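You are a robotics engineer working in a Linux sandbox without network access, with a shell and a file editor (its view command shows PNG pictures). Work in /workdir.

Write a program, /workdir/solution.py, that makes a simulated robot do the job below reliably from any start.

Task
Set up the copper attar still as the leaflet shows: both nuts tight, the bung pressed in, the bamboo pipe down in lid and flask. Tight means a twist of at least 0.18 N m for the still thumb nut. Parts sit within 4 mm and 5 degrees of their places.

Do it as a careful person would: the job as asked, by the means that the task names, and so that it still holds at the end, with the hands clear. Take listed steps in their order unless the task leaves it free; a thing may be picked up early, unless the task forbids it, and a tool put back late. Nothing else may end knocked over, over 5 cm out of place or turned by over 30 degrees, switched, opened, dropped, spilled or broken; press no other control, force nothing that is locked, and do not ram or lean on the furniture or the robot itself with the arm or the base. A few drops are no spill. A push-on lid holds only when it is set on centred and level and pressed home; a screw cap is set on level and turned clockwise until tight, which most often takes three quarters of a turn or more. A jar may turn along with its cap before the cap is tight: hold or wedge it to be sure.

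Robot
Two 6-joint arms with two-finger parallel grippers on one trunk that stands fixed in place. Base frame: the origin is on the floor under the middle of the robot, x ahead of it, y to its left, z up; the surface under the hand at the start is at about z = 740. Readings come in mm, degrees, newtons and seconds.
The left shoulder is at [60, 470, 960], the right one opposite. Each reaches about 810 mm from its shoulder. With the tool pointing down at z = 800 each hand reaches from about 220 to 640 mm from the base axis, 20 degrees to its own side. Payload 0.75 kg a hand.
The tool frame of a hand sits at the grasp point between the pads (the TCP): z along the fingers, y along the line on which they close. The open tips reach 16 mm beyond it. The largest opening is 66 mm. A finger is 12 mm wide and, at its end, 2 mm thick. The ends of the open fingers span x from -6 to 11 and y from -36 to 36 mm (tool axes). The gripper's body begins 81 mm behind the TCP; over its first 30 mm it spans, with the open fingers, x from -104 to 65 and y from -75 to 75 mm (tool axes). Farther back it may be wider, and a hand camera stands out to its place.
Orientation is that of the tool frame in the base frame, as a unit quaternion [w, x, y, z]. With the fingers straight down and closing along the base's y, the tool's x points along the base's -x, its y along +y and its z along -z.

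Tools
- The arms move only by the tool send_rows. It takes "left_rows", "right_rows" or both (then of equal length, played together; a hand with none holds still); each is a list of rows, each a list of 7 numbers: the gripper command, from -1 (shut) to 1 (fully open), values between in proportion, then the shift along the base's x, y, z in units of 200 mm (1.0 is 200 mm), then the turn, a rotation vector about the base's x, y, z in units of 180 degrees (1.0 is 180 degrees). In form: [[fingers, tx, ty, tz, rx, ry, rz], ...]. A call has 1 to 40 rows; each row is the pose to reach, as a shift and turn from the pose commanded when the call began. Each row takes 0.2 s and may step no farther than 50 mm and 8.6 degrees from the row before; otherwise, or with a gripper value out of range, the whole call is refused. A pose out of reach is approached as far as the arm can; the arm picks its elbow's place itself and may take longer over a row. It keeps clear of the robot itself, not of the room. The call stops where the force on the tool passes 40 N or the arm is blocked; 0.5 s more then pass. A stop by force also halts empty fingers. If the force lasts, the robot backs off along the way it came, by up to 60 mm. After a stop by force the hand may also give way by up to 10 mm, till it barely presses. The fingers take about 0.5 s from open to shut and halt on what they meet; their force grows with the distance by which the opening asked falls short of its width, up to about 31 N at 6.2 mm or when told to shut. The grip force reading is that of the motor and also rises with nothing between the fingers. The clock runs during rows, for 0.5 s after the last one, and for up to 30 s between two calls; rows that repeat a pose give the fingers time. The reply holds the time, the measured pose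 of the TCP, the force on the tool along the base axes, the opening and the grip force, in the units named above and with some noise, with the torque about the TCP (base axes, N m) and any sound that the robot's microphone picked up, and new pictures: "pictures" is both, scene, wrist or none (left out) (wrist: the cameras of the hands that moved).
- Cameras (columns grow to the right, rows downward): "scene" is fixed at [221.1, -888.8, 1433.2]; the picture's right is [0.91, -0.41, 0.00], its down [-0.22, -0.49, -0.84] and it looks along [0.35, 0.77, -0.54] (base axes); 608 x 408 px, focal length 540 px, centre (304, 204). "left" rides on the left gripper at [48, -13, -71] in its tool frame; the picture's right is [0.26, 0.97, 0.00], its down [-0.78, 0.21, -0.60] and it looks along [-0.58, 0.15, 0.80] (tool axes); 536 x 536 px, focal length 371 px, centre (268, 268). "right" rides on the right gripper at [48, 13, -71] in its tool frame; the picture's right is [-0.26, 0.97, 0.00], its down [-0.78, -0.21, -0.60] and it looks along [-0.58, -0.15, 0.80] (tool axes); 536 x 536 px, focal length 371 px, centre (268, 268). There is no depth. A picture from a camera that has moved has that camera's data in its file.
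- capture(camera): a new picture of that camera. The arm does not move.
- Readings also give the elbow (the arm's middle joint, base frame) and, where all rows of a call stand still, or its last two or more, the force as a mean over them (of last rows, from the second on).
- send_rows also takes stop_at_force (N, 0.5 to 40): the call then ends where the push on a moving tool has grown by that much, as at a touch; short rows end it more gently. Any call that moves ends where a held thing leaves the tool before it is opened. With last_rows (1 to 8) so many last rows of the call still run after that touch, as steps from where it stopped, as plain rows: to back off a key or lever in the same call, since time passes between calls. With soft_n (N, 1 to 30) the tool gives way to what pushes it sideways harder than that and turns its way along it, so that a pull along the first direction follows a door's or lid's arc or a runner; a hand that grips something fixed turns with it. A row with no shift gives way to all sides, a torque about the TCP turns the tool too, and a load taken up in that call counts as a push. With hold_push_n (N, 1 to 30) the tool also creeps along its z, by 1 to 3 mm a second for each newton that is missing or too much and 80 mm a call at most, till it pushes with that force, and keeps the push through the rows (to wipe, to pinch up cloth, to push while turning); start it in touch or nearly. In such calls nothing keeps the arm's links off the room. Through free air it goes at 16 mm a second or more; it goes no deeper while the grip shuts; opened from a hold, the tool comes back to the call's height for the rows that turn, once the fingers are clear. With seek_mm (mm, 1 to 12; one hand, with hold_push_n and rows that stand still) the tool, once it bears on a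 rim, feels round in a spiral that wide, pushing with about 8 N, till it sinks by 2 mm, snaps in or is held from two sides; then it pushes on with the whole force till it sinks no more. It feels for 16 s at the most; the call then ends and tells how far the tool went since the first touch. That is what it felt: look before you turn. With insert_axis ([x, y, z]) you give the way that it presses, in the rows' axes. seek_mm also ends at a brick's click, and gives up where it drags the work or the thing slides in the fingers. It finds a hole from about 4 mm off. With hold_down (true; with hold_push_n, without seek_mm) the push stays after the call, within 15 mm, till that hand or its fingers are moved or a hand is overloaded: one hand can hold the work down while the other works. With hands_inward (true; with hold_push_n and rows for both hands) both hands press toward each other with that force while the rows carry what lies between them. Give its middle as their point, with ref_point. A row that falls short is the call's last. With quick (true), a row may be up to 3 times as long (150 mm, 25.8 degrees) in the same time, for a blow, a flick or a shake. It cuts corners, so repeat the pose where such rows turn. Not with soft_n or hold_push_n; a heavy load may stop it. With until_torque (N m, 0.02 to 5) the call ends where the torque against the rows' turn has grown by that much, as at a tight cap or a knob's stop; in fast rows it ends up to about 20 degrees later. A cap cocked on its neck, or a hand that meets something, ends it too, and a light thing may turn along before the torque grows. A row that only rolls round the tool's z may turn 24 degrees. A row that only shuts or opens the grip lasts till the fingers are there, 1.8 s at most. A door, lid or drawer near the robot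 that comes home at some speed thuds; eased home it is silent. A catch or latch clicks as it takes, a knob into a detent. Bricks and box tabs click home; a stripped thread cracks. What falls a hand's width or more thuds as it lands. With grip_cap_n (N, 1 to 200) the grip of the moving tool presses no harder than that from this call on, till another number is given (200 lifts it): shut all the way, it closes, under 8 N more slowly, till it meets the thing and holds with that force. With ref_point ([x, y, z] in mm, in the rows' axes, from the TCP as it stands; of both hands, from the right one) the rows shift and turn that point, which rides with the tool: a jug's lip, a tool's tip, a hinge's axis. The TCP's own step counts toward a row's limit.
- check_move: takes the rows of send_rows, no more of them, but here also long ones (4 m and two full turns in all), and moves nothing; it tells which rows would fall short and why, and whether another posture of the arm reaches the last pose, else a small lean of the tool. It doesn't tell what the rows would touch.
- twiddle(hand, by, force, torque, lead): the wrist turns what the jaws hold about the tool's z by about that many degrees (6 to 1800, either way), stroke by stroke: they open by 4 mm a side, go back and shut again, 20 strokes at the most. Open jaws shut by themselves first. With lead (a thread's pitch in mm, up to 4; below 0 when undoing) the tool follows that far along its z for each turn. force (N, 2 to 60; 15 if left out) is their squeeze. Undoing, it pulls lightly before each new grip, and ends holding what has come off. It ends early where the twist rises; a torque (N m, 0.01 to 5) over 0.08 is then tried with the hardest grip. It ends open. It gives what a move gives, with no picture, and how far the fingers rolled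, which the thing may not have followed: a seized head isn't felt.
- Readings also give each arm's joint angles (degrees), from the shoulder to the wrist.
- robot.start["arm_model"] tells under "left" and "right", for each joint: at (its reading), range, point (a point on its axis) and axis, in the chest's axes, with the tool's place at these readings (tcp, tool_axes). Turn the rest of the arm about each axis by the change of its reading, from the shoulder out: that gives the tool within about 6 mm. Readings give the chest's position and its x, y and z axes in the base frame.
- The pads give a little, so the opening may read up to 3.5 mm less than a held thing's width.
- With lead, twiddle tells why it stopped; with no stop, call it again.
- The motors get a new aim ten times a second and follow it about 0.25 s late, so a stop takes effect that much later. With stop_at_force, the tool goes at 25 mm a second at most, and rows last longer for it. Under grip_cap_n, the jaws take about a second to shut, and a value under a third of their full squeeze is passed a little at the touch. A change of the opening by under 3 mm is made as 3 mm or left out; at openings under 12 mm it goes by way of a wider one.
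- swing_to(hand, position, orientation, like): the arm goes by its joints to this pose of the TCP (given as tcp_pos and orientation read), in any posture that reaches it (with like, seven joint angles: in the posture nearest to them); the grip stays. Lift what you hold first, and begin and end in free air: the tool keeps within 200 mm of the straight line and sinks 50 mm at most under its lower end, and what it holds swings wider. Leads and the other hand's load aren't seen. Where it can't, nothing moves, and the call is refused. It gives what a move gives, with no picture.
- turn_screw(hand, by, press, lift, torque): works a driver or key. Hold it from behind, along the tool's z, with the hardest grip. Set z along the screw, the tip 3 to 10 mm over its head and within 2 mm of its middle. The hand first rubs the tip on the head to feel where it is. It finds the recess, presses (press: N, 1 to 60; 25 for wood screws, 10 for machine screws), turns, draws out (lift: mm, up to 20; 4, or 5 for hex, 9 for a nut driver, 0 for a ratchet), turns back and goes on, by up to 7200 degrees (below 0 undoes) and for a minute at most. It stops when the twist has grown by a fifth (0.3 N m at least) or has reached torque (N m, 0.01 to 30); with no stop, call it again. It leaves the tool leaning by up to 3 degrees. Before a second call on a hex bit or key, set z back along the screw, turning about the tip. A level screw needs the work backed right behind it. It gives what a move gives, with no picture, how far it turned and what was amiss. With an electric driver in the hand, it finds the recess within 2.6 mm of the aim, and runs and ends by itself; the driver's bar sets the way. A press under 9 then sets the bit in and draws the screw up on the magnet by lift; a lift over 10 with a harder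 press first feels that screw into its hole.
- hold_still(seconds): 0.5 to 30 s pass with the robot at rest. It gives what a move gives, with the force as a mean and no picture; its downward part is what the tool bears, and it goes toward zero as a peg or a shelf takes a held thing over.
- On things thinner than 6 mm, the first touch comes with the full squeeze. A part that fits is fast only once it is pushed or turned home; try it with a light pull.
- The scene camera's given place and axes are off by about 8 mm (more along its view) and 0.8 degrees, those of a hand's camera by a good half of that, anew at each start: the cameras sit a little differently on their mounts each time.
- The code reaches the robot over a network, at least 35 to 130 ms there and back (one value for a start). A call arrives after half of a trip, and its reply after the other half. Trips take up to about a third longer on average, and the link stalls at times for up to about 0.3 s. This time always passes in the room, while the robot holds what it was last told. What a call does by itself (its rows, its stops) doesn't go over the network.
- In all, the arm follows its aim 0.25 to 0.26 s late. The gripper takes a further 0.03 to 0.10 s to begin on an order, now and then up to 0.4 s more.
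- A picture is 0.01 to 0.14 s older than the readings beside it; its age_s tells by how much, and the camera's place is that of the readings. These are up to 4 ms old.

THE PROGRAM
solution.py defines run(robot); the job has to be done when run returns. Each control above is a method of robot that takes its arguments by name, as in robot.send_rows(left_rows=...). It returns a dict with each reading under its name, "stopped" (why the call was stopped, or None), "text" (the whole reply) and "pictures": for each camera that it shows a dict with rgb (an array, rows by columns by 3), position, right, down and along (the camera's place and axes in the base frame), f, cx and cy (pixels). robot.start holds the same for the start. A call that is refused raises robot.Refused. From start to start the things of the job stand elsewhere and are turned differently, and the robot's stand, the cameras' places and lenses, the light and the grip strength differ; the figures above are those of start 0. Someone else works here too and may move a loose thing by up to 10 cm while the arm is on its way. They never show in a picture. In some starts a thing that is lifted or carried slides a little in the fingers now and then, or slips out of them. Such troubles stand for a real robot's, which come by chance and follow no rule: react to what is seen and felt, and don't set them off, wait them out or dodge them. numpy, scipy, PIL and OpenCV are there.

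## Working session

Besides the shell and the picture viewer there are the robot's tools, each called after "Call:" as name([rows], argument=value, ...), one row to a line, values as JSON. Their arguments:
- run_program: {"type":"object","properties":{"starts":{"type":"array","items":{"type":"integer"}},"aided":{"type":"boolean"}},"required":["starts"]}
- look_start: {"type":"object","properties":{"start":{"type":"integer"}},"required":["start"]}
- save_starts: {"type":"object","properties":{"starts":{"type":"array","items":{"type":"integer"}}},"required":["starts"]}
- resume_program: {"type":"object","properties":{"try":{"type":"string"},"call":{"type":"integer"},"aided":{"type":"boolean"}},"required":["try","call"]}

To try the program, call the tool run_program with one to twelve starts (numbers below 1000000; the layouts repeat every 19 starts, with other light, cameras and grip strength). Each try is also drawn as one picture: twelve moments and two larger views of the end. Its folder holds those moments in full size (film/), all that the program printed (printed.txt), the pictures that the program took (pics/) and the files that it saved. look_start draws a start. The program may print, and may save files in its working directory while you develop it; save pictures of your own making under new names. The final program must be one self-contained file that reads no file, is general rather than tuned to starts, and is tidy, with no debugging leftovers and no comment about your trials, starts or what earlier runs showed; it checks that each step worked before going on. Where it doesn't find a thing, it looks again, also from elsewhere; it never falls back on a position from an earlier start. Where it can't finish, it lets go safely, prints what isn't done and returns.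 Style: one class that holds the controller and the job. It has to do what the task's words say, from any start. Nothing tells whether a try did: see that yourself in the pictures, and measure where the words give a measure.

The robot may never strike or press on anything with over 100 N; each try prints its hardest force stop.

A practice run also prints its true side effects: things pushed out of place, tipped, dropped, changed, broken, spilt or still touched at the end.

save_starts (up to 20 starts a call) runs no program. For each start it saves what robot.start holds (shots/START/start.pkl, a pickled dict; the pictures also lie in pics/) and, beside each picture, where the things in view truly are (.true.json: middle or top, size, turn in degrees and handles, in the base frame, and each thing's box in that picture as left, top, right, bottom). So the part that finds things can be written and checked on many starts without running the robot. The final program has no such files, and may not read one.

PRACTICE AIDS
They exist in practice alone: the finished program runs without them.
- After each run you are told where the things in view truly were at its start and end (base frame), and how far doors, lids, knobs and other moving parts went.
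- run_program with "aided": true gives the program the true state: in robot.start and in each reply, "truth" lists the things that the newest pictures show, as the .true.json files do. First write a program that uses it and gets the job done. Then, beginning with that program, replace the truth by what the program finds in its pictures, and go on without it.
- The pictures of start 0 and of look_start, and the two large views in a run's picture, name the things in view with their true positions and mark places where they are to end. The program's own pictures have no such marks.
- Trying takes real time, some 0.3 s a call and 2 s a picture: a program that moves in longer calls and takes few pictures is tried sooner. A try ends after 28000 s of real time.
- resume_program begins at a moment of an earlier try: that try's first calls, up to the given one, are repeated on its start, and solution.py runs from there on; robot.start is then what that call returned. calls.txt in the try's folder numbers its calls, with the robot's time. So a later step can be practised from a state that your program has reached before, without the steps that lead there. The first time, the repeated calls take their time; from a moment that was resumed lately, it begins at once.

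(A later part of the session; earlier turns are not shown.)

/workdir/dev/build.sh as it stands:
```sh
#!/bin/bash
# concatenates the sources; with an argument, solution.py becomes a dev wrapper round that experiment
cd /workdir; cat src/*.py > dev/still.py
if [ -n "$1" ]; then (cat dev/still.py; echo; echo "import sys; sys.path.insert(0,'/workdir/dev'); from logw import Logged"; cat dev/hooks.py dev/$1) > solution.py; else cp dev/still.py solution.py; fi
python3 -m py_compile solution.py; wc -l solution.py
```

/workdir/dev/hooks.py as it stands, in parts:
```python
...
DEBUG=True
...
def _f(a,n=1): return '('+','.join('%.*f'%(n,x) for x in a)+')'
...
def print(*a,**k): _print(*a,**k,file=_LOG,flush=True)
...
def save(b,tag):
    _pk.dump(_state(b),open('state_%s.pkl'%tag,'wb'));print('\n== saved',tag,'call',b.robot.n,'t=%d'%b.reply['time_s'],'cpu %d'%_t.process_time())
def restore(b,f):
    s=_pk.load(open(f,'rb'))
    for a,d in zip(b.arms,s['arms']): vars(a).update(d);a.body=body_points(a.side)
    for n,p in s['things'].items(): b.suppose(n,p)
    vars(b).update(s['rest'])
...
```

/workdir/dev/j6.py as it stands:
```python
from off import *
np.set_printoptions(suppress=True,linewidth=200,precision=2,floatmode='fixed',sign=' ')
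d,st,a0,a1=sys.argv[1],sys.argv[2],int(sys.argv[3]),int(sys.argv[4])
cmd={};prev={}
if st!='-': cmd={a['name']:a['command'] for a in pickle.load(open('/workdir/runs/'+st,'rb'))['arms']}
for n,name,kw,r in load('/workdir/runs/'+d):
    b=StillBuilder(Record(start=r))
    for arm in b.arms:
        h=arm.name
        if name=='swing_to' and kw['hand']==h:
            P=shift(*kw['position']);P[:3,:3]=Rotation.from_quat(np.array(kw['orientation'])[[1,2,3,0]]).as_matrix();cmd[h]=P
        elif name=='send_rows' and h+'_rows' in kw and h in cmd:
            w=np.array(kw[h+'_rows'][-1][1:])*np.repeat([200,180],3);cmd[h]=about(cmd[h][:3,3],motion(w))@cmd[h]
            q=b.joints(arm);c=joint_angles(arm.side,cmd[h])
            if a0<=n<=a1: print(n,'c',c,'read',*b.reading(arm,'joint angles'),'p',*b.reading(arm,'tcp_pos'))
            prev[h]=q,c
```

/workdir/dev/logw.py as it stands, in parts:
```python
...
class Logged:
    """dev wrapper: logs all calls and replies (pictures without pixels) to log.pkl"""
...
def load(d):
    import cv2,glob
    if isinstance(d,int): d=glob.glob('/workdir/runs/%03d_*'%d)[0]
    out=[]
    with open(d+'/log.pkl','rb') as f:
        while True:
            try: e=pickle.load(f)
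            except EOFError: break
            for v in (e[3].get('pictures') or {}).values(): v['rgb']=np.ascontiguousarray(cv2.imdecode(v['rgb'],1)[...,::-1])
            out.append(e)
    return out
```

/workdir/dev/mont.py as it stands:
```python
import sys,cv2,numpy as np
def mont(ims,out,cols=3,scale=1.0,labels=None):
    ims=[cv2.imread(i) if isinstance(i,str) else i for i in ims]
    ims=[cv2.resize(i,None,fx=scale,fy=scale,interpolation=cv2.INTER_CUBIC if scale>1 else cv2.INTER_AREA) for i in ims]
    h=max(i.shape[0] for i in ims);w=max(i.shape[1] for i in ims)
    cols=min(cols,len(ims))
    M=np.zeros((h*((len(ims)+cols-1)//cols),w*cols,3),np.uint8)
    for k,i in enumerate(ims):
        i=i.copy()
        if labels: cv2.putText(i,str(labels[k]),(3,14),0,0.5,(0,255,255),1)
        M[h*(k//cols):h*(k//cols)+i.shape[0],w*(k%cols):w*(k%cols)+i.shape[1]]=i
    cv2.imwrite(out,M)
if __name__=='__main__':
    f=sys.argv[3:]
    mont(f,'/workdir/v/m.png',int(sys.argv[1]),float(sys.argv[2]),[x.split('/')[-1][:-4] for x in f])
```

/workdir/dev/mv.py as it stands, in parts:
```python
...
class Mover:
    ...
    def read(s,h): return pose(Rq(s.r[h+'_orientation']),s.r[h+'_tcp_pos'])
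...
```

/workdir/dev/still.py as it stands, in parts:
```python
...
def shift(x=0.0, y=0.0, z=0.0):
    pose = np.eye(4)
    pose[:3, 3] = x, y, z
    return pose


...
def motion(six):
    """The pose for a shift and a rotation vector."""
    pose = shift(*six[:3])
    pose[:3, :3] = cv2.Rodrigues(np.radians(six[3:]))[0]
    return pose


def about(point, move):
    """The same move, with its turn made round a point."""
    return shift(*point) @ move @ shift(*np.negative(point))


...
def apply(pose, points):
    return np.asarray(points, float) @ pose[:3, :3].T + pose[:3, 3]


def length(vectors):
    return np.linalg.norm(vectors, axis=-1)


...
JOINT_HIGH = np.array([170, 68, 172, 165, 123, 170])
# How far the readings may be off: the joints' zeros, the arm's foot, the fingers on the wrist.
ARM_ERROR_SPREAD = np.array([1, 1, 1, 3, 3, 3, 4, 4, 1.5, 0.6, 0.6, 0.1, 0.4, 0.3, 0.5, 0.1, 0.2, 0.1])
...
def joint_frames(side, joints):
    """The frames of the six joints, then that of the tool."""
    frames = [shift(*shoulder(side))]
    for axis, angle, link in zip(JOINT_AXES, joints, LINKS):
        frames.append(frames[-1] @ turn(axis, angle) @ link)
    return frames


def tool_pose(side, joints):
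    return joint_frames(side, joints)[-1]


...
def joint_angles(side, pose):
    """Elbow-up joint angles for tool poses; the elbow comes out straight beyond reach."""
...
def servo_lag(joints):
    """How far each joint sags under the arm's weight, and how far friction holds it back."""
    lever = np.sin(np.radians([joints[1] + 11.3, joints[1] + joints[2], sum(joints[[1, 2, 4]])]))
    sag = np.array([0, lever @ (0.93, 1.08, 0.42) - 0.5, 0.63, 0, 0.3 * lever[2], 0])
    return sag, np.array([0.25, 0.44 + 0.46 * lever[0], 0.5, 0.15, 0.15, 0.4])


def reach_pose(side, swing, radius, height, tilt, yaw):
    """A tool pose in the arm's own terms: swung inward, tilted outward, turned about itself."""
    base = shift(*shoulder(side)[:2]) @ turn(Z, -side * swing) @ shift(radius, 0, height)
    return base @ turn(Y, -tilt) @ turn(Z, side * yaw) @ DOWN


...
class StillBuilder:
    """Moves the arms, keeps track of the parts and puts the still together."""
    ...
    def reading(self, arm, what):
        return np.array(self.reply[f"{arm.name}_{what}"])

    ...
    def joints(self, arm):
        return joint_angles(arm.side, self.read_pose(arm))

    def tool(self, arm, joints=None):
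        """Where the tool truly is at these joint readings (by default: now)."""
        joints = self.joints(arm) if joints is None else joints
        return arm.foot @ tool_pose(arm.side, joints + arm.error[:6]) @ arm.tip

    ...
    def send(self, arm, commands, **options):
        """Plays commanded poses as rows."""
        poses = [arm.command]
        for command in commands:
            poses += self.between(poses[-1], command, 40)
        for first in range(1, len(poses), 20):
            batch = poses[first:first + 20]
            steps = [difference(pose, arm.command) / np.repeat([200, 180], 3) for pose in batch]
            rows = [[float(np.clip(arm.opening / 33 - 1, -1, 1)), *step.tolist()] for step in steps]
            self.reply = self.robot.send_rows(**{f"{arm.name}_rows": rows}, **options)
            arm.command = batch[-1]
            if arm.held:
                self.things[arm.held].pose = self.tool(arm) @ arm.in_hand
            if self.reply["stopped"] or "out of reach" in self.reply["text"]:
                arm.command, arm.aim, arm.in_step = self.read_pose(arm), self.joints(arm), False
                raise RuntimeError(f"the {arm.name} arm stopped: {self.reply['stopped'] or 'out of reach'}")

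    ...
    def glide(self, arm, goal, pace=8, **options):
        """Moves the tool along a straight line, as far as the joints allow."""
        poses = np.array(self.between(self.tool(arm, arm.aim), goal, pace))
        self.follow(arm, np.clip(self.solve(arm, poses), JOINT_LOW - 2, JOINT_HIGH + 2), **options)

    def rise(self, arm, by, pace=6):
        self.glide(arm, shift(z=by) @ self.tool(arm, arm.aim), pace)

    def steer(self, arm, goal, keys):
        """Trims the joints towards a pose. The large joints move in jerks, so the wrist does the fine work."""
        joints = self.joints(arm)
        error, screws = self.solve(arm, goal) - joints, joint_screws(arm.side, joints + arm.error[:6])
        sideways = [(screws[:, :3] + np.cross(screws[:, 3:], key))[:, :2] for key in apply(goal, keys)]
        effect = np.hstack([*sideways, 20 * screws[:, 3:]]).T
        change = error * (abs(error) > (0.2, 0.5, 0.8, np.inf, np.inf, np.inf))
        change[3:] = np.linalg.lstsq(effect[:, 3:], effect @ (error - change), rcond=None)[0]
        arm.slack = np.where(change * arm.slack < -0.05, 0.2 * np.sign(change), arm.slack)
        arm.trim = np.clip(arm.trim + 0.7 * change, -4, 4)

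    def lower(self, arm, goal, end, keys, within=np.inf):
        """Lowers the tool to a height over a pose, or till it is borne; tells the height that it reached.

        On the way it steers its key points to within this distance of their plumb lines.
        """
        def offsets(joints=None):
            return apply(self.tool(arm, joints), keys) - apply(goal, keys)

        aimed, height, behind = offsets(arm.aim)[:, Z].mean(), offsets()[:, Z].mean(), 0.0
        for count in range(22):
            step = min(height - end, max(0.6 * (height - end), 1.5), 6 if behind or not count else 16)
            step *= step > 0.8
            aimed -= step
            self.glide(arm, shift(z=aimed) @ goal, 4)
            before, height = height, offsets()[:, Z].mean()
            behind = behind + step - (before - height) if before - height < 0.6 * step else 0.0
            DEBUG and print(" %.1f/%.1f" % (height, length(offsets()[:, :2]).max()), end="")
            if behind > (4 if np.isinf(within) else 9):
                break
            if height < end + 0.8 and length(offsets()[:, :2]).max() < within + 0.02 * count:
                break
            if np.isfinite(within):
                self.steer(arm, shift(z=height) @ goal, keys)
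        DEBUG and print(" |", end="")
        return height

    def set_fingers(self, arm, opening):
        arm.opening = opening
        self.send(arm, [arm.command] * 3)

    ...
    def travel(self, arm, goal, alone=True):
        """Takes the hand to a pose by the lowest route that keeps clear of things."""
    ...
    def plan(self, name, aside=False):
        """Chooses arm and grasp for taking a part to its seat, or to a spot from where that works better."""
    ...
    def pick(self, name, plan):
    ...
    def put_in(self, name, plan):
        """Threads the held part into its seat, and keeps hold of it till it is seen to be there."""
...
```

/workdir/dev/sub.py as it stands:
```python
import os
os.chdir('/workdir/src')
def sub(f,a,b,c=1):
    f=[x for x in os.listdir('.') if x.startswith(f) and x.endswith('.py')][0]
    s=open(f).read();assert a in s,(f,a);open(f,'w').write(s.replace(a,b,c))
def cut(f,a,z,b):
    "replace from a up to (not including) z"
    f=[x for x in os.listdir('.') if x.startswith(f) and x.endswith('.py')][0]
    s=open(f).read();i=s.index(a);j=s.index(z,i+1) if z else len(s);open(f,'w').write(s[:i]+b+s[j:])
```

```bash
cd /workdir/dev; export OMP_NUM_THREADS=1; cat off.py | head -40; python3 j6.py 018_start0 017_start0/state_sieve.pkl 166 226
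```

```text
"""offline helpers: rebuild a StillBuilder and its views from a log"""
import sys,time,pickle,os,glob
from still import *
import still;still.DEBUG=True
from logw import load
from mont import mont
NAMES={'clay stove':'stove','spirit burner':'burner','still pot':'pot','steam sieve':'sieve','petal basket':'basket','sealing ring':'ring','still lid':'lid','cooling tub':'tub','receiver flask':'flask','bamboo pipe':'pipe','still thumb nut':'nut','cork bung':'bung','nut holder':'holder','pipe holder':'rack','leaflet':'leaflet'}
def things_of(r):
    t=r.get('truth') or [];return t['things'] if isinstance(t,dict) else t
def survey_of(d,n=20):
    L=load(d);b=StillBuilder(Record(start=L[0][3]));views=[];wall={'left':[],'right':[]};tr={}
    for _,name,kw,r in L:
        for x in things_of(r):
            if x['name'] in NAMES: tr[NAMES[x['name']],tuple(np.round(np.array(x['centre'])/5))]=x
        if name=='capture':
            b.robot=Record(capture=lambda **k:r);arm=b.arms[kw['camera']=='right'];v=b.photograph(arm)
            (wall[arm.name] if lean(b.tool(arm))<133 and b.tool(arm)[2,3]>1060 else views).append(v)
            if len(views)==n: break
        elif 'left_tcp_pos' in r: b.reply=r
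    for arm in b.arms: arm.mount,q=fit_mount(wall[arm.name][:3],arm.mount);arm.q=q
    return b,views,[(k[0],x) for k,x in tr.items()]
def err(b,name,tr):
    t=b.things[name];m=apply(t.pose,[0,0,t.shape.middle[2]]);c=[x for k,x in tr if k==name.split()[0]]
    if not c: return name+'?'
    x=min(c,key=lambda x:length(m-x['centre']));p=t.shape.period
    return '%s(%.1f,%.1f%s)'%(name,*(m-x['centre'])[:2],',%.1f'%((heading(t.pose)-x['yaw']+p/2)%p-p/2) if p else ',z%.1f,t%d/%d'%(m[2]-x['centre'][2],lean(t.pose),x['tilt']) if 'nut' in name or lean(t.pose)>3 else '')
def draw(b,v,sc=1.5,names=None):
    im=cv2.resize(v.rgb[...,::-1],None,fx=sc,fy=sc,interpolation=cv2.INTER_CUBIC)
    for n in names or b.things:
        s,o,w=b.match(v,n,4)
        for (x,y),ok,rim in zip((s.pixels+.5)*sc-.5,(w>0)&(abs(o)<.8+.5*s.scale),s.rim): cv2.circle(im,(int(x*8),int(y*8)),6,((0,255,0) if rim else (255,255,0)) if ok else (255,0,255),-1,16,3)
    return im
def closeups(items,name,per=4,size=440,dots=True,also=()):
    "items: (b,view); the nearest well-seen views of a part, from different sides"
    c=[]
    for b,v in items:
        for n in b.things:
            if n.split()[0]!=name: continue
            t=b.things[n];C=b.camera(v);P=apply(inverse(C)@t.pose,t.shape.points);uv=project(v.lens,P);ok=sample(v.flags,uv[:,None])[:,0]>0;e=apply(inverse(t.pose),C[:3,3])-t.shape.middle
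            if not t.shape.period: e=np.array([length(e[:2]),0,e[2]])
168 c [-37.13  35.90  50.93  -2.68  63.84   6.33] read 37.3 38.2 0.0 51.5 2.1 64.1 -6.0 p 549.6 88.5 981.6
169 c [-37.13  35.84  51.31  -2.45  63.14   5.69] read 37.3 38.2 0.0 51.5 2.3 64.1 -5.9 p 549.3 88.1 981.6
170 c [-36.99  35.80  51.68  -2.70  62.47   5.87] read 37.3 38.2 0.0 51.7 2.3 63.2 -5.9 p 551.2 86.9 981.3
171 c [-36.99  35.78  52.01  -2.57  62.33   5.91] read 37.3 38.2 0.0 52.4 2.3 62.6 -5.9 p 550.7 87.3 977.4
174 c [-36.98  35.68  52.67  -2.65  61.75   6.43] read 37.2 38.2 0.0 52.7 2.6 62.3 -6.0 p 550.8 87.0 975.9
175 c [-36.97  35.70  52.98  -2.39  61.61   6.57] read 37.2 38.1 0.0 53.5 2.4 62.0 -6.5 p 549.8 88.6 972.3
176 c [-36.97  35.70  52.98  -2.35  61.39   5.85] read 37.2 38.1 0.0 53.5 2.4 61.6 -6.5 p 550.6 88.1 972.8
177 c [-36.97  35.70  52.98  -2.31  61.40   5.61] read 37.2 38.1 0.0 53.5 2.3 61.6 -5.9 p 550.7 88.2 972.8
178 c [-36.97  35.70  52.98  -2.30  61.41   5.97] read 37.2 38.1 0.0 53.5 2.3 61.8 -5.9 p 550.2 88.6 972.5
179 c [-36.97  35.70  52.98  -2.31  61.28   6.19] read 37.2 38.1 0.0 53.5 2.3 61.9 -5.9 p 550.1 88.8 972.2
180 c [-36.97  35.70  52.98  -2.35  61.10   6.36] read 37.2 38.1 0.0 53.5 2.2 61.8 -5.9 p 550.3 88.8 972.3
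181 c [-36.97  35.70  52.98  -2.40  60.96   6.50] read 37.2 38.1 0.0 53.6 2.2 61.8 -6.4 p 550.3 88.8 972.3
182 c [-36.97  35.70  52.98  -2.47  60.82   6.41] read 37.2 38.1 0.0 53.6 2.4 61.8 -6.4 p 549.9 88.3 972.4
183 c [-36.97  35.70  52.98  -2.36  60.68   6.25] read 37.2 38.1 0.0 53.5 2.4 60.9 -6.4 p 552.5 86.6 974.1
184 c [-36.97  35.73  53.14  -2.31  61.07   6.15] read 37.2 38.1 0.0 53.6 2.3 61.2 -6.3 p 551.9 87.5 973.2
185 c [-36.97  35.73  53.14  -2.35  61.56   5.78] read 37.2 38.1 0.0 53.9 2.3 61.6 -6.3 p 550.0 88.9 970.4
186 c [-36.97  35.73  53.14  -2.39  61.28   5.69] read 37.2 38.1 0.0 53.8 2.3 62.0 -6.3 p 549.1 89.5 970.4
187 c [-36.97  35.73  53.14  -2.42  60.82   5.61] read 37.2 38.1 0.0 53.8 2.0 61.3 -5.6 p 551.3 88.9 971.3
188 c [-36.97  35.73  53.14  -2.64  60.85   6.13] read 37.2 38.1 0.0 53.8 2.1 60.9 -5.6 p 552.3 87.9 972.0
189 c [-36.97  35.73  53.14  -2.80  61.25   6.43] read 37.2 38.1 0.0 53.8 2.8 61.5 -6.2 p 549.5 87.1 970.9
190 c [-36.97  35.73  53.14  -2.46  61.19   6.47] read 37.2 38.1 0.0 53.8 2.2 61.5 -6.2 p 550.9 88.8 971.0
191 c [-36.97  35.73  53.14  -2.60  61.14   6.54] read 37.2 38.1 0.0 53.8 2.5 61.6 -6.2 p 549.7 88.4 970.6
192 c [-36.97  35.73  53.14  -2.51  60.88   6.48] read 37.2 38.1 0.0 53.8 2.4 61.6 -6.2 p 549.8 88.6 970.6
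193 c [-36.97  35.73  53.14  -2.46  60.68   6.50] read 37.2 38.1 0.0 53.8 2.1 61.0 -6.1 p 551.8 88.0 971.6
194 c [-36.97  35.73  53.14  -2.58  60.97   6.54] read 37.2 38.1 0.0 53.8 2.4 61.0 -6.2 p 551.2 87.2 971.7
195 c [-36.97  35.73  53.14  -2.46  61.21   6.50] read 37.2 38.1 0.0 53.8 2.4 61.0 -6.2 p 551.2 87.2 971.7
196 c [-36.97  35.99  54.21  -2.40  60.15   6.71] read 37.2 38.1 0.0 54.1 2.0 60.9 -6.1 p 551.6 88.8 969.9
199 c [-36.98  36.31  48.39  -2.16  65.21   5.77] read 37.2 38.0 0.0 49.4 2.2 65.6 -6.2 p 551.5 87.9 995.7
202 c [-37.18  35.55  51.00  -2.35  63.79   6.71] read 37.2 38.1 0.0 50.7 2.3 64.5 -6.5 p 550.6 88.3 987.9
203 c [-37.18  35.52  52.11  -2.38  62.62   6.26] read 37.2 38.1 0.0 52.2 2.3 63.0 -6.2 p 551.0 88.3 979.7
204 c [-37.18  35.52  52.31  -2.60  62.39   6.52] read 37.2 38.1 0.0 52.3 2.3 62.8 -6.2 p 551.1 88.1 979.3
207 c [-37.04  35.40  53.28  -2.92  61.47   6.97] read 37.2 37.8 0.0 53.8 2.8 61.6 -6.6 p 549.4 87.7 973.6
208 c [-37.04  35.40  53.28  -2.48  61.31   6.39] read 37.2 37.8 0.0 53.8 2.5 61.9 -6.5 p 549.3 88.9 973.3
209 c [-37.04  35.40  53.28  -2.44  60.98   6.35] read 37.2 37.8 0.0 53.8 2.5 61.7 -6.5 p 549.8 88.6 973.6
210 c [-37.04  35.40  53.28  -2.41  60.78   6.40] read 37.2 37.8 0.0 53.6 2.5 61.8 -6.5 p 550.0 88.3 974.7
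211 c [-37.04  35.44  53.56  -2.36  60.37   6.41] read 37.2 37.8 0.0 53.6 2.5 61.2 -6.5 p 551.5 87.2 975.8
212 c [-37.04  35.50  53.86  -2.32  60.35   6.47] read 37.2 37.8 0.0 54.1 2.4 60.6 -6.5 p 551.7 87.3 973.2
213 c [-37.04  35.50  53.86  -2.30  60.86   6.47] read 37.2 37.8 0.0 54.3 2.4 61.1 -6.5 p 550.2 88.4 971.4
214 c [-37.04  35.50  53.86  -2.27  60.77   6.51] read 37.2 37.8 0.0 54.2 2.4 61.1 -6.5 p 550.2 88.4 971.4
215 c [-37.04  35.50  53.86  -2.25  60.68   6.55] read 37.2 37.8 0.0 54.3 2.4 61.1 -6.5 p 550.0 88.5 971.3
216 c [-37.04  35.50  53.86  -2.22  60.54   6.58] read 37.2 37.8 0.0 54.3 2.4 61.1 -6.5 p 550.0 88.5 971.4
217 c [-37.04  35.50  53.86  -2.18  60.40   6.62] read 37.2 37.8 0.0 54.3 2.4 60.5 -6.5 p 551.6 87.7 972.1
218 c [-37.04  35.50  53.86  -2.22  60.65   6.64] read 37.2 37.8 0.0 54.3 2.4 60.8 -6.5 p 550.9 88.3 971.6
219 c [-37.03  35.84  54.91  -2.29  59.37   6.90] read 37.2 37.8 0.0 54.9 2.4 59.8 -6.5 p 551.8 87.6 968.7
220 c [-37.03  36.37  55.91  -2.36  58.29   7.16] read 37.2 37.9 0.0 56.0 2.4 58.8 -6.9 p 551.2 88.0 962.8
221 c [-37.03  37.26  57.06  -2.44  56.99   7.24] read 37.2 37.9 0.0 57.5 2.2 57.0 -7.0 p 551.7 88.5 954.8
222 c [-37.03  37.33  57.45  -2.47  56.54   7.28] read 37.2 37.9 0.0 58.0 2.2 56.5 -7.0 p 551.5 88.6 952.4
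223 c [-37.03  37.37  57.67  -2.49  56.28   7.29] read 37.2 38.0 0.0 58.0 2.2 56.5 -7.0 p 551.7 88.3 951.8
224 c [-37.02  37.40  57.86  -2.51  56.06   7.31] read 37.2 38.0 0.0 58.3 2.2 56.0 -7.0 p 552.2 88.2 951.1
```

View /workdir/runs/018_start0/film.png

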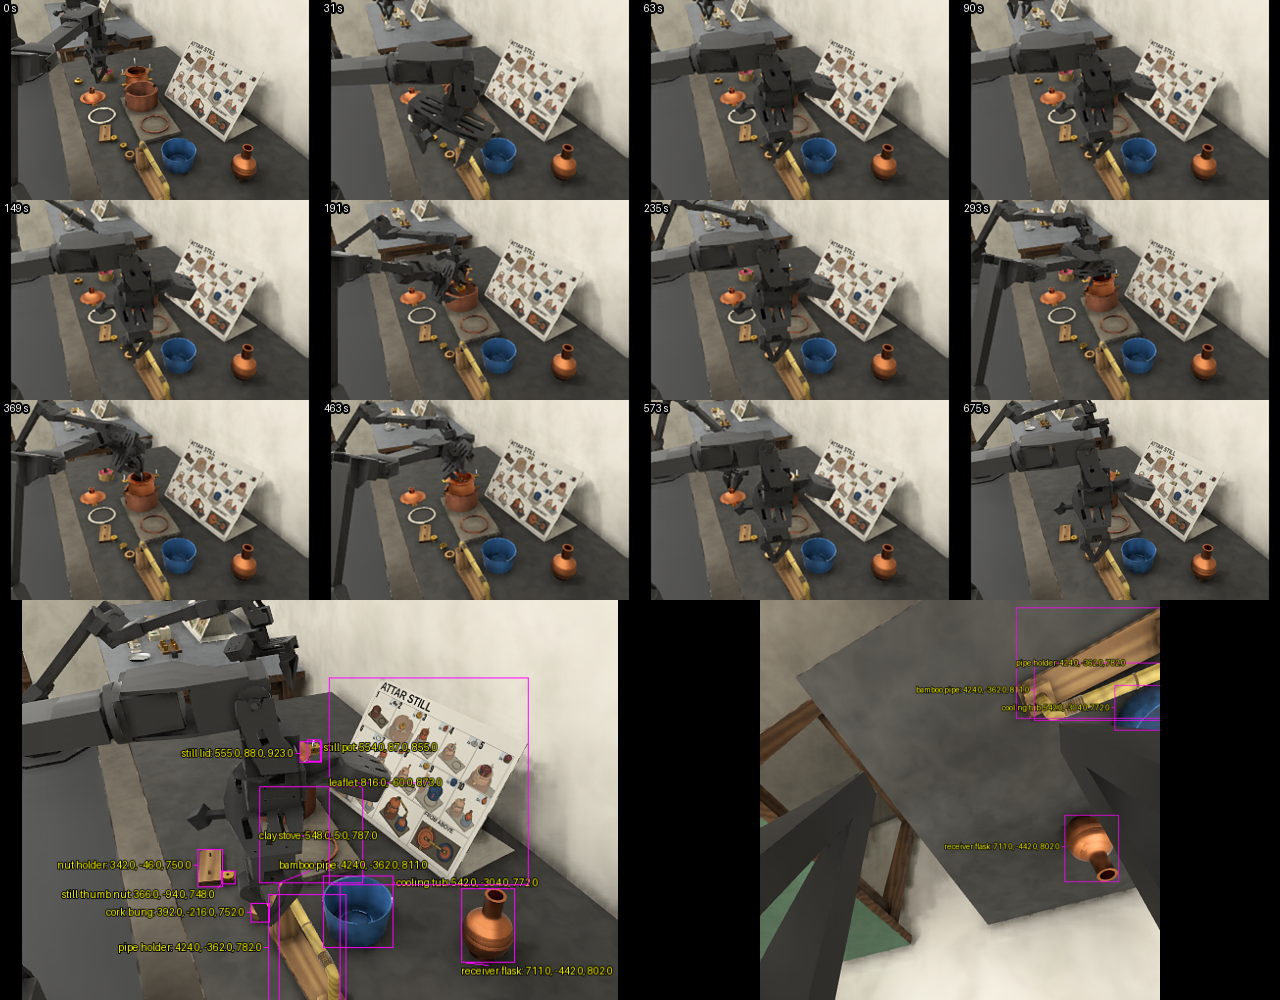

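```bash
cd /workdir/dev; cat > x_w.py <<'E'
def run(robot):
    b=StillBuilder(Logged(robot));restore(b,'/workdir/runs/018_start0/state_nut 1.pkl')
    arm=b.arms[0]
    b.travel(arm,reach_pose(1,10,600,1000,25,10))
    b.rise(arm,-20)
    def rd():
        j=b.reading(arm,'joint angles');return np.array([-j[0],j[1],j[3],-j[4],j[5],-j[6]])
    c0=joint_angles(1,arm.command)
    def go(cs,tag):
        b.send(arm,[tool_pose(1,c0+c) for c in cs])
        print(tag,_f(cs[-1],2),'r-c0',_f(rd()-c0,2),'r-c',_f(rd()-c0-cs[-1],2),_f(b.reading(arm,'tcp_pos')))
    w=np.array([0,0,0,1,1,1.]);g=1-w
    for k in list(range(0,16))+list(range(14,-10,-1)): go([w*k*0.1]*2,'A')
    rng=np.random.default_rng(0)
    for k in range(14):
        t=w*rng.uniform(-.4,.4,6)
        go([t+w*a for a in (1.0,-0.8,0.6,-0.4,0.2,0,0)],'dith')
    for k in range(14):
        t=w*rng.uniform(-.4,.4,6)
        go([t+w*a for a in (2,2,1.3,0.6,0,0)],'side')
E
./build.sh x_w.py
```

```text
1542 solution.py
```

Call:
resume_program(try="018_start0", call=395)

```text
start 0: the program ran to its end; ended at 779 s after 71 calls; force stops 0; side effects: none; picture: runs/019_start0/film.png
truly, at the start (base frame, mm): clay stove middle [548.0, 5.0, 787.0], turned -93.0 degrees; spirit burner middle [315.0, 437.0, 757.0], turned -21.0 degrees; still pot middle [592.0, 264.0, 800.0], turned -90.0 degrees; steam sieve middle [640.0, 437.0, 785.0], turned 104.0 degrees; petal basket middle [467.0, 431.0, 770.0], turned -102.0 degrees; sealing ring middle [360.0, 85.0, 744.0], turned -90.0 degrees; still lid middle [355.0, 260.0, 766.0], turned -5.0 degrees; cooling tub middle [542.0, -304.0, 772.0], turned -97.0 degrees; receiver flask middle [711.0, -442.0, 802.0], turned -157.0 degrees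; bamboo pipe middle [424.0, -362.0, 811.0], turned -87.0 degrees; still thumb nut middle [387.0, -152.0, 748.0], turned 92.0 degrees; still thumb nut middle [366.0, -94.0, 748.0], turned 32.0 degrees; cork bung middle [392.0, -216.0, 752.0], turned -98.0 degrees; nut holder middle [342.0, -46.0, 750.0], turned -105.0 degrees; pipe holder middle [424.0, -362.0, 782.0], turned -87.0 degrees
truly, at the end (base frame, mm): clay stove middle [548.0, 5.0, 787.0], turned -93.0 degrees; still pot middle [554.0, 87.0, 855.0], turned -93.0 degrees; sealing ring middle [553.0, 89.0, 893.0], turned -128.0 degrees; still lid middle [555.0, 88.0, 923.0], turned 87.0 degrees; cooling tub middle [542.0, -304.0, 772.0], turned -97.0 degrees; receiver flask middle [711.0, -442.0, 802.0], turned -157.0 degrees; bamboo pipe middle [424.0, -362.0, 811.0], turned -87.0 degrees; still thumb nut middle [387.0, -152.0, 748.0], turned 92.0 degrees; still thumb nut middle [366.0, -94.0, 748.0], turned 32.0 degrees; cork bung middle [392.0, -216.0, 752.0], turned -98.0 degrees; pipe holder middle [424.0, -362.0, 782.0], turned -87.0 degrees
```

```bash
cd /workdir; cat runs/019_start0/dev.txt | sed -e 's/(0.00,0.00,0.00,/(/; s/(-0.00,-0.00,-0.00,/(/' | awk '{print $1,$2,$5,$6,$7}'
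```

```text
A (0.00,0.00,0.00) r-c (-0.29,1.48,0.02,0.19,0.24,0.27) (653.4,358.0,985.7)
A (0.10,0.10,0.10) r-c (-0.29,1.48,0.22,0.09,0.04,0.17) (653.3,358.0,984.9)
A (0.20,0.20,0.20) r-c (-0.29,1.48,0.22,0.19,0.24,0.07) (652.7,358.6,984.4)
A (0.30,0.30,0.30) r-c (-0.29,1.48,0.22,0.09,0.14,-0.03) (652.7,358.6,984.4)
A (0.40,0.40,0.40) r-c (-0.19,1.48,0.22,-0.01,0.44,-0.03) (651.6,359.5,983.6)
A (0.50,0.50,0.50) r-c (-0.19,1.48,0.22,-0.11,0.34,-0.13) (651.6,359.5,983.6)
A (0.60,0.60,0.60) r-c (-0.19,1.48,0.22,-0.21,0.24,-0.23) (651.6,359.5,983.6)
A (0.70,0.70,0.70) r-c (-0.19,1.48,0.22,0.19,0.14,-0.33) (651.7,361.1,983.7)
A (0.80,0.80,0.80) r-c (-0.19,1.48,0.22,0.09,0.04,-0.43) (651.7,361.1,983.7)
A (0.90,0.90,0.90) r-c (-0.19,1.48,0.22,-0.21,0.24,0.07) (651.0,361.7,983.1)
A (1.00,1.00,1.00) r-c (-0.09,1.48,0.22,-0.31,0.04,0.07) (651.0,362.0,983.0)
A (1.10,1.10,1.10) r-c (-0.09,1.48,0.22,0.09,0.04,-0.03) (651.1,363.3,983.1)
A (1.20,1.20,1.20) r-c (-0.09,1.48,0.22,-0.01,-0.06,-0.13) (651.1,363.3,983.1)
A (1.30,1.30,1.30) r-c (-0.09,1.48,0.22,-0.11,-0.16,-0.23) (651.1,363.3,983.1)
A (1.40,1.40,1.40) r-c (-0.09,1.48,0.32,-0.31,0.04,0.17) (649.8,363.2,982.0)
A (1.50,1.50,1.50) r-c (-0.09,1.48,0.32,-0.41,-0.06,0.07) (649.7,363.2,981.9)
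A (1.40,1.40,1.40) r-c (-0.09,1.48,0.32,-0.31,0.04,0.17) (649.7,363.2,981.9)
A (1.30,1.30,1.30) r-c (-0.09,1.48,0.32,-0.21,0.14,0.27) (649.6,363.3,981.9)
A (1.20,1.20,1.20) r-c (-0.09,1.48,0.32,-0.01,0.24,0.27) (649.7,363.6,981.9)
A (1.10,1.10,1.10) r-c (-0.09,1.48,0.32,0.09,0.34,0.27) (649.7,363.7,981.9)
A (1.00,1.00,1.00) r-c (-0.09,1.48,0.32,0.19,0.44,0.37) (649.7,363.7,981.9)
A (0.90,0.90,0.90) r-c (-0.09,1.48,0.32,-0.01,0.14,0.47) (651.0,362.6,982.4)
A (0.80,0.80,0.80) r-c (-0.09,1.48,0.32,0.09,0.24,0.47) (651.0,362.6,982.4)
A (0.70,0.70,0.70) r-c (-0.09,1.48,0.32,0.19,0.44,0.47) (650.5,362.7,982.2)
A (0.60,0.60,0.60) r-c (-0.09,1.48,0.32,-0.01,0.24,0.57) (651.3,361.8,982.7)
A (0.50,0.50,0.50) r-c (-0.09,1.48,0.32,0.09,0.34,0.67) (651.3,361.8,982.7)
A (0.40,0.40,0.40) r-c (-0.09,1.48,0.42,-0.11,-0.06,0.67) (652.5,360.3,983.3)
A (0.30,0.30,0.30) r-c (-0.09,1.48,0.42,-0.01,0.04,0.77) (652.4,360.3,983.3)
A (0.20,0.20,0.20) r-c (-0.09,1.48,0.42,0.09,0.14,0.77) (652.4,360.3,983.3)
A (0.10,0.10,0.10) r-c (-0.09,1.48,0.42,-0.01,0.44,0.77) (651.7,359.9,982.8)
A (0.00,0.00,0.00) r-c (-0.09,1.48,0.42,0.09,0.44,0.07) (652.1,359.8,983.0)
A (-0.10,-0.10,-0.10) r-c (-0.09,1.48,0.42,0.19,0.54,0.17) (652.1,359.8,983.0)
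A (-0.20,-0.20,-0.20) r-c (-0.09,1.48,0.42,0.29,0.64,0.27) (652.1,359.8,983.0)
A (-0.30,-0.30,-0.30) r-c (-0.09,1.48,0.42,0.09,0.64,0.37) (652.3,359.0,983.1)
A (-0.40,-0.40,-0.40) r-c (-0.09,1.48,0.42,0.19,0.74,0.27) (652.3,359.0,983.1)
A (-0.50,-0.50,-0.50) r-c (-0.09,1.48,0.42,0.09,0.64,0.27) (652.7,358.1,983.8)
A (-0.60,-0.60,-0.60) r-c (-0.09,1.48,0.42,0.29,0.54,0.17) (653.5,358.2,983.9)
A (-0.70,-0.70,-0.70) r-c (-0.09,1.48,0.42,0.39,0.64,0.17) (653.5,358.4,983.9)
A (-0.80,-0.80,-0.80) r-c (-0.09,1.48,0.42,-0.01,0.54,0.27) (653.8,357.0,984.3)
A (-0.90,-0.90,-0.90) r-c (-0.09,1.48,0.42,0.19,0.14,0.07) (655.3,356.8,984.7)
dith (-0.39,0.25,0.33) r-c (-0.09,1.48,0.42,0.07,0.29,0.04) (651.7,359.0,982.6)
dith (0.35,0.25,-0.40) r-c (-0.09,1.48,0.62,0.24,-0.11,-0.34) (652.6,361.3,981.9)
dith (-0.26,0.29,0.03) r-c (-0.09,1.48,0.62,-0.05,0.05,-0.17) (651.3,359.0,981.6)
dith (-0.30,0.14,0.12) r-c (-0.09,1.48,0.62,0.09,0.00,-0.05) (652.1,358.8,981.8)
dith (0.38,0.15,0.12) r-c (-0.09,1.48,0.62,0.10,0.49,0.15) (650.6,361.1,981.0)
dith (0.18,0.02,-0.15) r-c (-0.09,1.48,0.62,-0.09,0.42,0.02) (651.4,360.1,981.4)
dith (-0.11,0.06,-0.14) r-c (-0.09,1.48,0.62,0.20,0.38,-0.19) (651.2,360.1,981.3)
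dith (0.31,-0.22,0.10) r-c (-0.09,1.48,0.62,-0.02,0.46,-0.03) (652.1,360.6,981.6)
dith (-0.21,0.30,-0.35) r-c (-0.09,1.48,0.62,-0.00,0.24,0.02) (651.1,359.3,981.1)
dith (0.24,-0.22,-0.36) r-c (-0.09,1.48,0.62,0.05,0.25,-0.18) (652.3,360.3,982.2)
dith (0.06,-0.16,0.14) r-c (-0.09,1.48,0.62,0.02,0.20,-0.07) (652.7,359.7,982.0)
dith (-0.32,0.10,0.34) r-c (-0.09,1.48,0.62,0.00,0.04,0.02) (652.0,358.6,981.9)
dith (-0.06,0.10,0.40) r-c (-0.09,1.48,0.62,0.05,0.24,-0.13) (651.5,359.6,981.6)
dith (-0.00,0.02,0.23) r-c (-0.09,1.48,0.62,0.09,0.32,0.04) (651.6,359.9,981.7)
side (0.35,-0.31,0.18) r-c (-0.09,1.48,0.72,0.34,0.25,0.38) (653.0,361.1,982.0)
side (0.29,0.38,0.37) r-c (-0.09,1.48,0.72,0.40,0.45,0.30) (650.2,362.3,980.5)
side (0.26,-0.02,-0.21) r-c (-0.09,1.48,0.52,0.23,0.55,0.18) (651.6,361.2,982.5)
side (0.03,-0.05,0.34) r-c (-0.09,1.48,0.52,0.16,0.08,0.12) (653.2,359.9,983.0)
side (-0.38,0.18,-0.39) r-c (-0.09,1.48,0.52,0.27,0.56,0.05) (650.8,359.6,981.9)
side (-0.35,0.27,-0.35) r-c (-0.09,1.48,0.52,0.34,-0.03,0.21) (652.5,359.3,982.9)
side (0.05,-0.19,-0.21) r-c (-0.09,1.48,0.52,0.04,0.03,0.47) (653.8,359.8,983.4)
side (-0.17,0.07,0.04) r-c (-0.09,1.48,0.52,0.36,0.27,0.22) (652.2,360.2,982.5)
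side (-0.07,0.25,0.10) r-c (-0.09,1.48,0.52,0.26,0.38,0.26) (651.3,360.3,982.0)
side (0.08,0.28,-0.28) r-c (-0.09,1.48,0.52,0.11,0.46,0.55) (651.0,360.3,982.1)
side (0.26,-0.07,0.26) r-c (-0.09,1.48,0.52,0.23,0.51,0.30) (652.1,361.1,982.5)
side (0.12,-0.18,0.16) r-c (-0.09,1.48,0.52,0.27,0.32,0.40) (653.0,360.4,983.1)
side (-0.35,-0.10,-0.06) r-c (-0.09,1.48,0.62,0.34,0.13,0.22) (652.9,359.5,982.6)
side (-0.15,-0.18,0.29) r-c (-0.09,1.48,0.62,0.24,0.82,0.48) (650.9,360.0,981.6)
```

```bash
cd /workdir/dev; python3 - <<'E'
s=open('x_w.py').read()
i=s.index("    for k in list(range(0,16))")
s=s[:i]+'''    for k in range(8): go([w*a for a in (2,2,1.3,0.6,0,0)],'same')
    for k in range(12): go([w*a-w*0.05*k for a in (2,2,1.3,0.6,0,0)],'sweep')
    for k in range(8): go([w*a for a in (2,2,*np.linspace(1.5,0,16))],'slow')
    for k in range(8): go([w*a for a in (1.5,1.5,1.5,0,0)],'fast')
    for k in range(4): go([w*0]*20,'rest')
'''
open('x_w.py','w').write(s)
E
./build.sh x_w.py
```

```text
1539 solution.py
```

Call:
resume_program(try="018_start0", call=395)

```text
start 0: the program ran to its end; ended at 786 s after 43 calls; force stops 0; side effects: none; picture: runs/020_start0/film.png
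truly, at the start (base frame, mm): clay stove middle [548.0, 5.0, 787.0], turned -93.0 degrees; spirit burner middle [315.0, 437.0, 757.0], turned -21.0 degrees; still pot middle [592.0, 264.0, 800.0], turned -90.0 degrees; steam sieve middle [640.0, 437.0, 785.0], turned 104.0 degrees; petal basket middle [467.0, 431.0, 770.0], turned -102.0 degrees; sealing ring middle [360.0, 85.0, 744.0], turned -90.0 degrees; still lid middle [355.0, 260.0, 766.0], turned -5.0 degrees; cooling tub middle [542.0, -304.0, 772.0], turned -97.0 degrees; receiver flask middle [711.0, -442.0, 802.0], turned -157.0 degrees; bamboo pipe middle [424.0, -362.0, 811.0], turned -87.0 degrees; still thumb nut middle [387.0, -152.0, 748.0], turned 92.0 degrees; still thumb nut middle [366.0, -94.0, 748.0], turned 32.0 degrees; cork bung middle [392.0, -216.0, 752.0], turned -98.0 degrees; nut holder middle [342.0, -46.0, 750.0], turned -105.0 degrees; pipe holder middle [424.0, -362.0, 782.0], turned -87.0 degrees
truly, at the end (base frame, mm): clay stove middle [548.0, 5.0, 787.0], turned -93.0 degrees; still pot middle [554.0, 87.0, 855.0], turned -93.0 degrees; sealing ring middle [553.0, 89.0, 893.0], turned -128.0 degrees; still lid middle [555.0, 88.0, 923.0], turned 87.0 degrees; cooling tub middle [542.0, -304.0, 772.0], turned -97.0 degrees; receiver flask middle [711.0, -442.0, 802.0], turned -157.0 degrees; bamboo pipe middle [424.0, -362.0, 811.0], turned -87.0 degrees; still thumb nut middle [387.0, -152.0, 748.0], turned 92.0 degrees; still thumb nut middle [366.0, -94.0, 748.0], turned 32.0 degrees; cork bung middle [392.0, -216.0, 752.0], turned -98.0 degrees; pipe holder middle [424.0, -362.0, 782.0], turned -87.0 degrees
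```

```bash
cd /workdir; cat runs/020_start0/dev.txt | sed -e 's/(0.00,0.00,0.00,/(/; s/(-0.00,-0.00,-0.00,/(/' | awk '{print $1,$6,$7}'
```

```text
same (-0.19,1.78,0.02,0.19,0.44,0.07) (653.6,359.2,982.7)
same (-0.19,1.78,0.12,-0.01,0.54,0.37) (652.5,358.6,981.6)
same (-0.19,1.78,0.12,0.09,0.54,0.47) (652.7,358.8,981.7)
same (-0.19,1.78,0.42,-0.01,0.04,0.37) (653.4,358.7,981.0)
same (-0.19,1.78,0.42,-0.01,0.24,0.47) (652.5,358.8,980.4)
same (-0.19,1.78,0.42,0.29,0.24,0.17) (652.6,359.5,980.4)
same (-0.19,1.78,0.42,-0.01,0.24,0.27) (652.5,358.8,980.5)
same (-0.19,1.78,0.52,0.09,0.34,0.57) (652.1,358.8,979.5)
sweep (-0.19,1.78,0.52,0.19,0.34,0.37) (652.1,359.2,979.4)
sweep (-0.19,1.78,0.52,0.04,0.39,0.72) (651.9,358.7,979.4)
sweep (-0.19,1.78,0.52,0.19,0.14,0.27) (652.9,358.9,980.3)
sweep (-0.19,1.78,0.52,0.24,0.39,0.12) (652.4,359.1,980.0)
sweep (-0.19,1.78,0.52,0.29,0.34,0.47) (652.7,358.9,980.2)
sweep (-0.19,1.78,0.52,0.24,0.29,0.22) (652.9,358.7,980.3)
sweep (-0.19,1.78,0.52,0.49,0.04,0.07) (653.8,359.0,980.7)
sweep (-0.19,1.78,0.52,0.34,-0.11,0.22) (654.4,358.5,980.8)
sweep (-0.19,1.78,0.52,0.19,0.54,0.47) (652.5,357.7,979.8)
sweep (-0.19,1.78,0.52,0.24,0.29,0.22) (653.1,357.9,980.4)
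sweep (-0.19,1.78,0.52,0.09,0.34,0.47) (653.2,357.5,980.4)
sweep (-0.19,1.78,0.52,0.14,0.19,0.72) (653.7,357.1,980.5)
slow (-0.19,1.78,0.52,0.19,0.14,0.57) (652.7,359.6,979.8)
slow (-0.19,1.78,0.52,0.19,0.04,0.57) (652.8,359.4,979.8)
slow (-0.19,1.78,0.52,-0.11,0.04,0.57) (653.0,358.5,980.1)
slow (-0.19,1.78,0.62,0.09,0.34,0.47) (651.7,359.2,979.1)
slow (-0.19,1.78,0.62,-0.01,0.34,0.17) (651.7,358.9,979.1)
slow (-0.19,1.78,0.72,0.29,0.04,0.37) (652.6,359.6,979.1)
slow (-0.19,1.78,0.62,0.29,0.14,0.57) (652.2,359.5,979.1)
slow (-0.19,1.78,0.62,0.09,0.04,0.47) (652.4,358.9,979.3)
fast (-0.19,1.78,0.62,0.09,0.74,0.17) (650.3,359.3,978.3)
fast (-0.19,1.78,0.62,0.29,0.64,0.47) (650.9,360.1,978.3)
fast (-0.19,1.78,0.62,0.19,0.54,0.27) (651.4,359.8,978.8)
fast (-0.19,1.78,0.62,0.09,0.24,0.57) (652.0,359.3,979.2)
fast (-0.19,1.78,0.62,0.09,0.34,0.47) (651.5,359.3,979.0)
fast (-0.19,1.78,0.62,0.19,0.24,0.27) (652.1,359.6,979.3)
fast (-0.19,1.78,0.52,0.19,0.24,0.67) (652.5,359.4,980.1)
fast (-0.19,1.78,0.52,0.09,0.04,0.37) (652.9,359.1,980.3)
rest (-0.19,1.78,0.52,0.09,0.04,0.37) (652.9,359.1,980.3)
rest (-0.19,1.78,0.52,0.09,0.04,0.37) (652.9,359.1,980.3)
rest (-0.19,1.78,0.52,0.09,0.04,0.37) (652.9,359.1,980.3)
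rest (-0.19,1.78,0.52,0.09,0.04,0.37) (652.9,359.1,980.3)
```

```bash
cd /workdir/dev; export OMP_NUM_THREADS=1; cat > j7.py <<'E'
from off import *
np.set_printoptions(suppress=True,linewidth=200,precision=2,floatmode='fixed',sign=' ')
import pickle
def quick(d):
    out=[];f=open(d+'/log.pkl','rb')
    while True:
        try: out.append(pickle.load(f))
        except EOFError: return out
for d in sys.argv[1:]:
  cmd={};R={'left':[],'right':[]};E=[]
  for n,name,kw,r in quick('/workdir/runs/'+d):
    b=StillBuilder(Record(start=r))
    for arm in b.arms:
        h=arm.name
        if name=='swing_to' and kw['hand']==h:
            P=shift(*kw['position']);P[:3,:3]=Rotation.from_quat(np.array(kw['orientation'])[[1,2,3,0]]).as_matrix();cmd[h]=P
        elif name=='send_rows' and h+'_rows' in kw and h in cmd:
            if r['stopped'] or 'out of reach' in r['text']: del cmd[h];continue
            w=np.array(kw[h+'_rows'][-1][1:])*np.repeat([200,180],3);cmd[h]=about(cmd[h][:3,3],motion(w))@cmd[h]
            j=b.reading(arm,'joint angles')[[0,1,3,4,5,6]]*np.where([1,0,0,1,0,1],-arm.side,1)
            E.append(j-b.joints(arm))
            c=joint_angles(arm.side,cmd[h]);s,f=servo_lag(j);R[h].append(np.r_[(s-f-(j-c))[1:3],(j-c-s-f)[1:3]])
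  print(d,'j-read',np.mean(E,0),np.std(E,0))
  for h in R:
    if len(R[h])>20: print('  ',h,len(R[h]),'down 90/97/max',*np.percentile(R[h],[90,97,100],axis=0).T[:2],'up 75/90',*np.percentile(R[h],[75,90],axis=0).T[2:])
E
python3 j7.py 012_start11 012_start15 012_start22 012_start8 013_start0 014_start19 016_start0 016_start11 017_start0 017_start11
```

```text
012_start11 j-read [-0.00  0.10 -0.12 -0.01  0.05  0.00] [ 0.04  0.06  0.08  0.09  0.08  0.09]
012_start15 j-read [-0.01  0.10 -0.13 -0.00  0.05  0.00] [ 0.05  0.04  0.07  0.07  0.06  0.08]
012_start22 j-read [ 0.01  0.10 -0.11 -0.02  0.05  0.02] [ 0.04  0.05  0.07  0.09  0.06  0.09]
012_start8 j-read [-0.01  0.09 -0.12  0.03  0.06 -0.03] [ 0.04  0.05  0.07  0.08  0.08  0.10]
013_start0 j-read [-0.00  0.09 -0.11 -0.00  0.03  0.04] [ 0.04  0.06  0.11  0.08  0.11  0.09]
   left 159 down 90/97/max [ 0.13  0.23  0.38] [ 0.28  0.46  0.74] up 75/90 [-0.84  0.12] [-0.11  0.21]
014_start19 j-read [ 0.00  0.09 -0.11 -0.01  0.02  0.02] [ 0.04  0.06  0.08  0.12  0.09  0.14]
   left 34 down 90/97/max [ 0.09  0.16  0.18] [ 0.34  0.57  0.59] up 75/90 [ 0.04  0.18] [-0.21 -0.04]
016_start0 j-read [-0.00  0.08 -0.08  0.01 -0.02  0.02] [ 0.04  0.06  0.11  0.07  0.11  0.09]
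   left 135 down 90/97/max [ 0.17  0.42  0.72] [ 0.35  0.52  0.83] up 75/90 [-0.73  0.17] [-0.43 -0.11]
016_start11 j-read [-0.00  0.08 -0.10  0.01  0.01  0.01] [ 0.04  0.05  0.08  0.08  0.09  0.10]
   left 106 down 90/97/max [ 0.07  0.29  0.42] [ 0.33  0.47  0.54] up 75/90 [-0.50  0.22] [-0.36  0.09]
   right 22 down 90/97/max [ 0.19  0.19  0.19] [ 0.29  0.37  0.45] up 75/90 [ 0.01  0.22] [ 0.02  0.16]
017_start0 j-read [-0.02  0.09 -0.11 -0.00  0.03  0.02] [ 0.04  0.05  0.09  0.08  0.10  0.09]
   left 121 down 90/97/max [ 0.15  0.27  0.64] [ 0.32  0.44  0.75] up 75/90 [-0.28  0.11] [-0.55 -0.10]
   right 28 down 90/97/max [ 0.10  0.24  0.26] [ 0.13  0.21  0.27] up 75/90 [-0.03  0.08] [-0.14  0.06]
017_start11 j-read [-0.00  0.08 -0.11  0.01  0.03  0.03] [ 0.05  0.06  0.08  0.07  0.09  0.09]
   left 129 down 90/97/max [ 0.07  0.41  0.68] [ 0.42  0.52  0.60] up 75/90 [-0.46  0.23] [-0.70 -0.12]
   right 31 down 90/97/max [ 0.09  0.14  0.14] [ 0.34  0.46  0.55] up 75/90 [ 0.04  0.14] [-0.08 -0.01]
```

```bash
cd /workdir/dev; export OMP_NUM_THREADS=1; python3 - <<'E'
from sub import *
cut('f_','    def lower(self','    def set_fingers','''    def push(self, arm):
        """About how many newtons the shoulder or the elbow presses down with, beyond its friction."""
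        joints = self.joints(arm)
        sag, friction = servo_lag(joints)
        strain = joint_angles(arm.side, arm.command) + sag - friction - joints
        frames = joint_frames(arm.side, joints)
        levers = [max(length((frames[-1] - frames[k])[:2, 3]), 200) for k in (1, 2)]
        return (JOINT_STIFFNESS * (strain[1:3] - (0.2, 0.15)) / levers).max()

    def lower(self, arm, goal, end, keys, within=np.inf):
        """Lowers the tool to a height over a pose, or till it is borne; tells the height that it reached.

        On the way it steers its key points to within this distance of their plumb lines.
        """
        def offsets(joints=None):
            return apply(self.tool(arm, joints), keys) - apply(goal, keys)

        aimed, height, behind = offsets(arm.aim)[:, Z].mean(), offsets()[:, Z].mean(), 0.0
        for count in range(22):
            step = min(height - end, max(0.6 * (height - end), 1.5), 3 if behind else 16 if count else 6)
            step *= step > 0.8
            aimed -= step
            self.glide(arm, shift(z=aimed) @ goal, 4)
            before, height = height, offsets()[:, Z].mean()
            behind = behind + step - (before - height) if before - height < 0.6 * step else 0.0
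            DEBUG and print(" %.1f/%.1f%s" % (height, length(offsets()[:, :2]).max(), "!%d" % self.push(arm) if self.push(arm) > 1 else ""), end="")
            if behind > 12 or behind > 3 and self.push(arm) > 3:
                break
            if height < end + 0.8 and length(offsets()[:, :2]).max() < within + 0.05 * count:
                break
            if np.isfinite(within):
                self.steer(arm, shift(z=height) @ goal, keys)
        DEBUG and print(" |", end="")
        return height

''')
sub('f_','arm.trim + 0.7 * change','arm.trim + np.repeat([0.7, 0.5], 3) * change')
sub('a_','# How far the readings may be off','JOINT_STIFFNESS = 3000.0  # N mm a degree, of shoulder and elbow\n# How far the readings may be off')
E
cat > x_n.py <<'E'
def _tr(b,arm,what='nut'):
    r=b.robot.capture(camera=arm.name);t=r['truth'];t=t['things'] if isinstance(t,dict) else t
    print('  truth',[(x['name'][-4:],_f(x['centre']),x.get('yaw'),x.get('tilt')) for x in t if (what in x['name'] or 'pot' in x['name']) and x['centre'][2]>800])
def run(robot):
    b=StillBuilder(Logged(robot));restore(b,'/workdir/runs/018_start0/state_nut 1.pkl')
    n='nut 1'
    p=b.plan(n);b.pick(n,p);b.put_in(n,p);_tr(b,p.arm)
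    save(b,'on')
    arm=p.arm;gap=b.reading(arm,'finger_gap');arm.held=None;b.set_fingers(arm,gap+4);b.set_fingers(arm,42);_tr(b,arm)
    print(b.reply['text'])
    save(b,'open')
E
./build.sh x_n.py
```

```text
1543 solution.py
```

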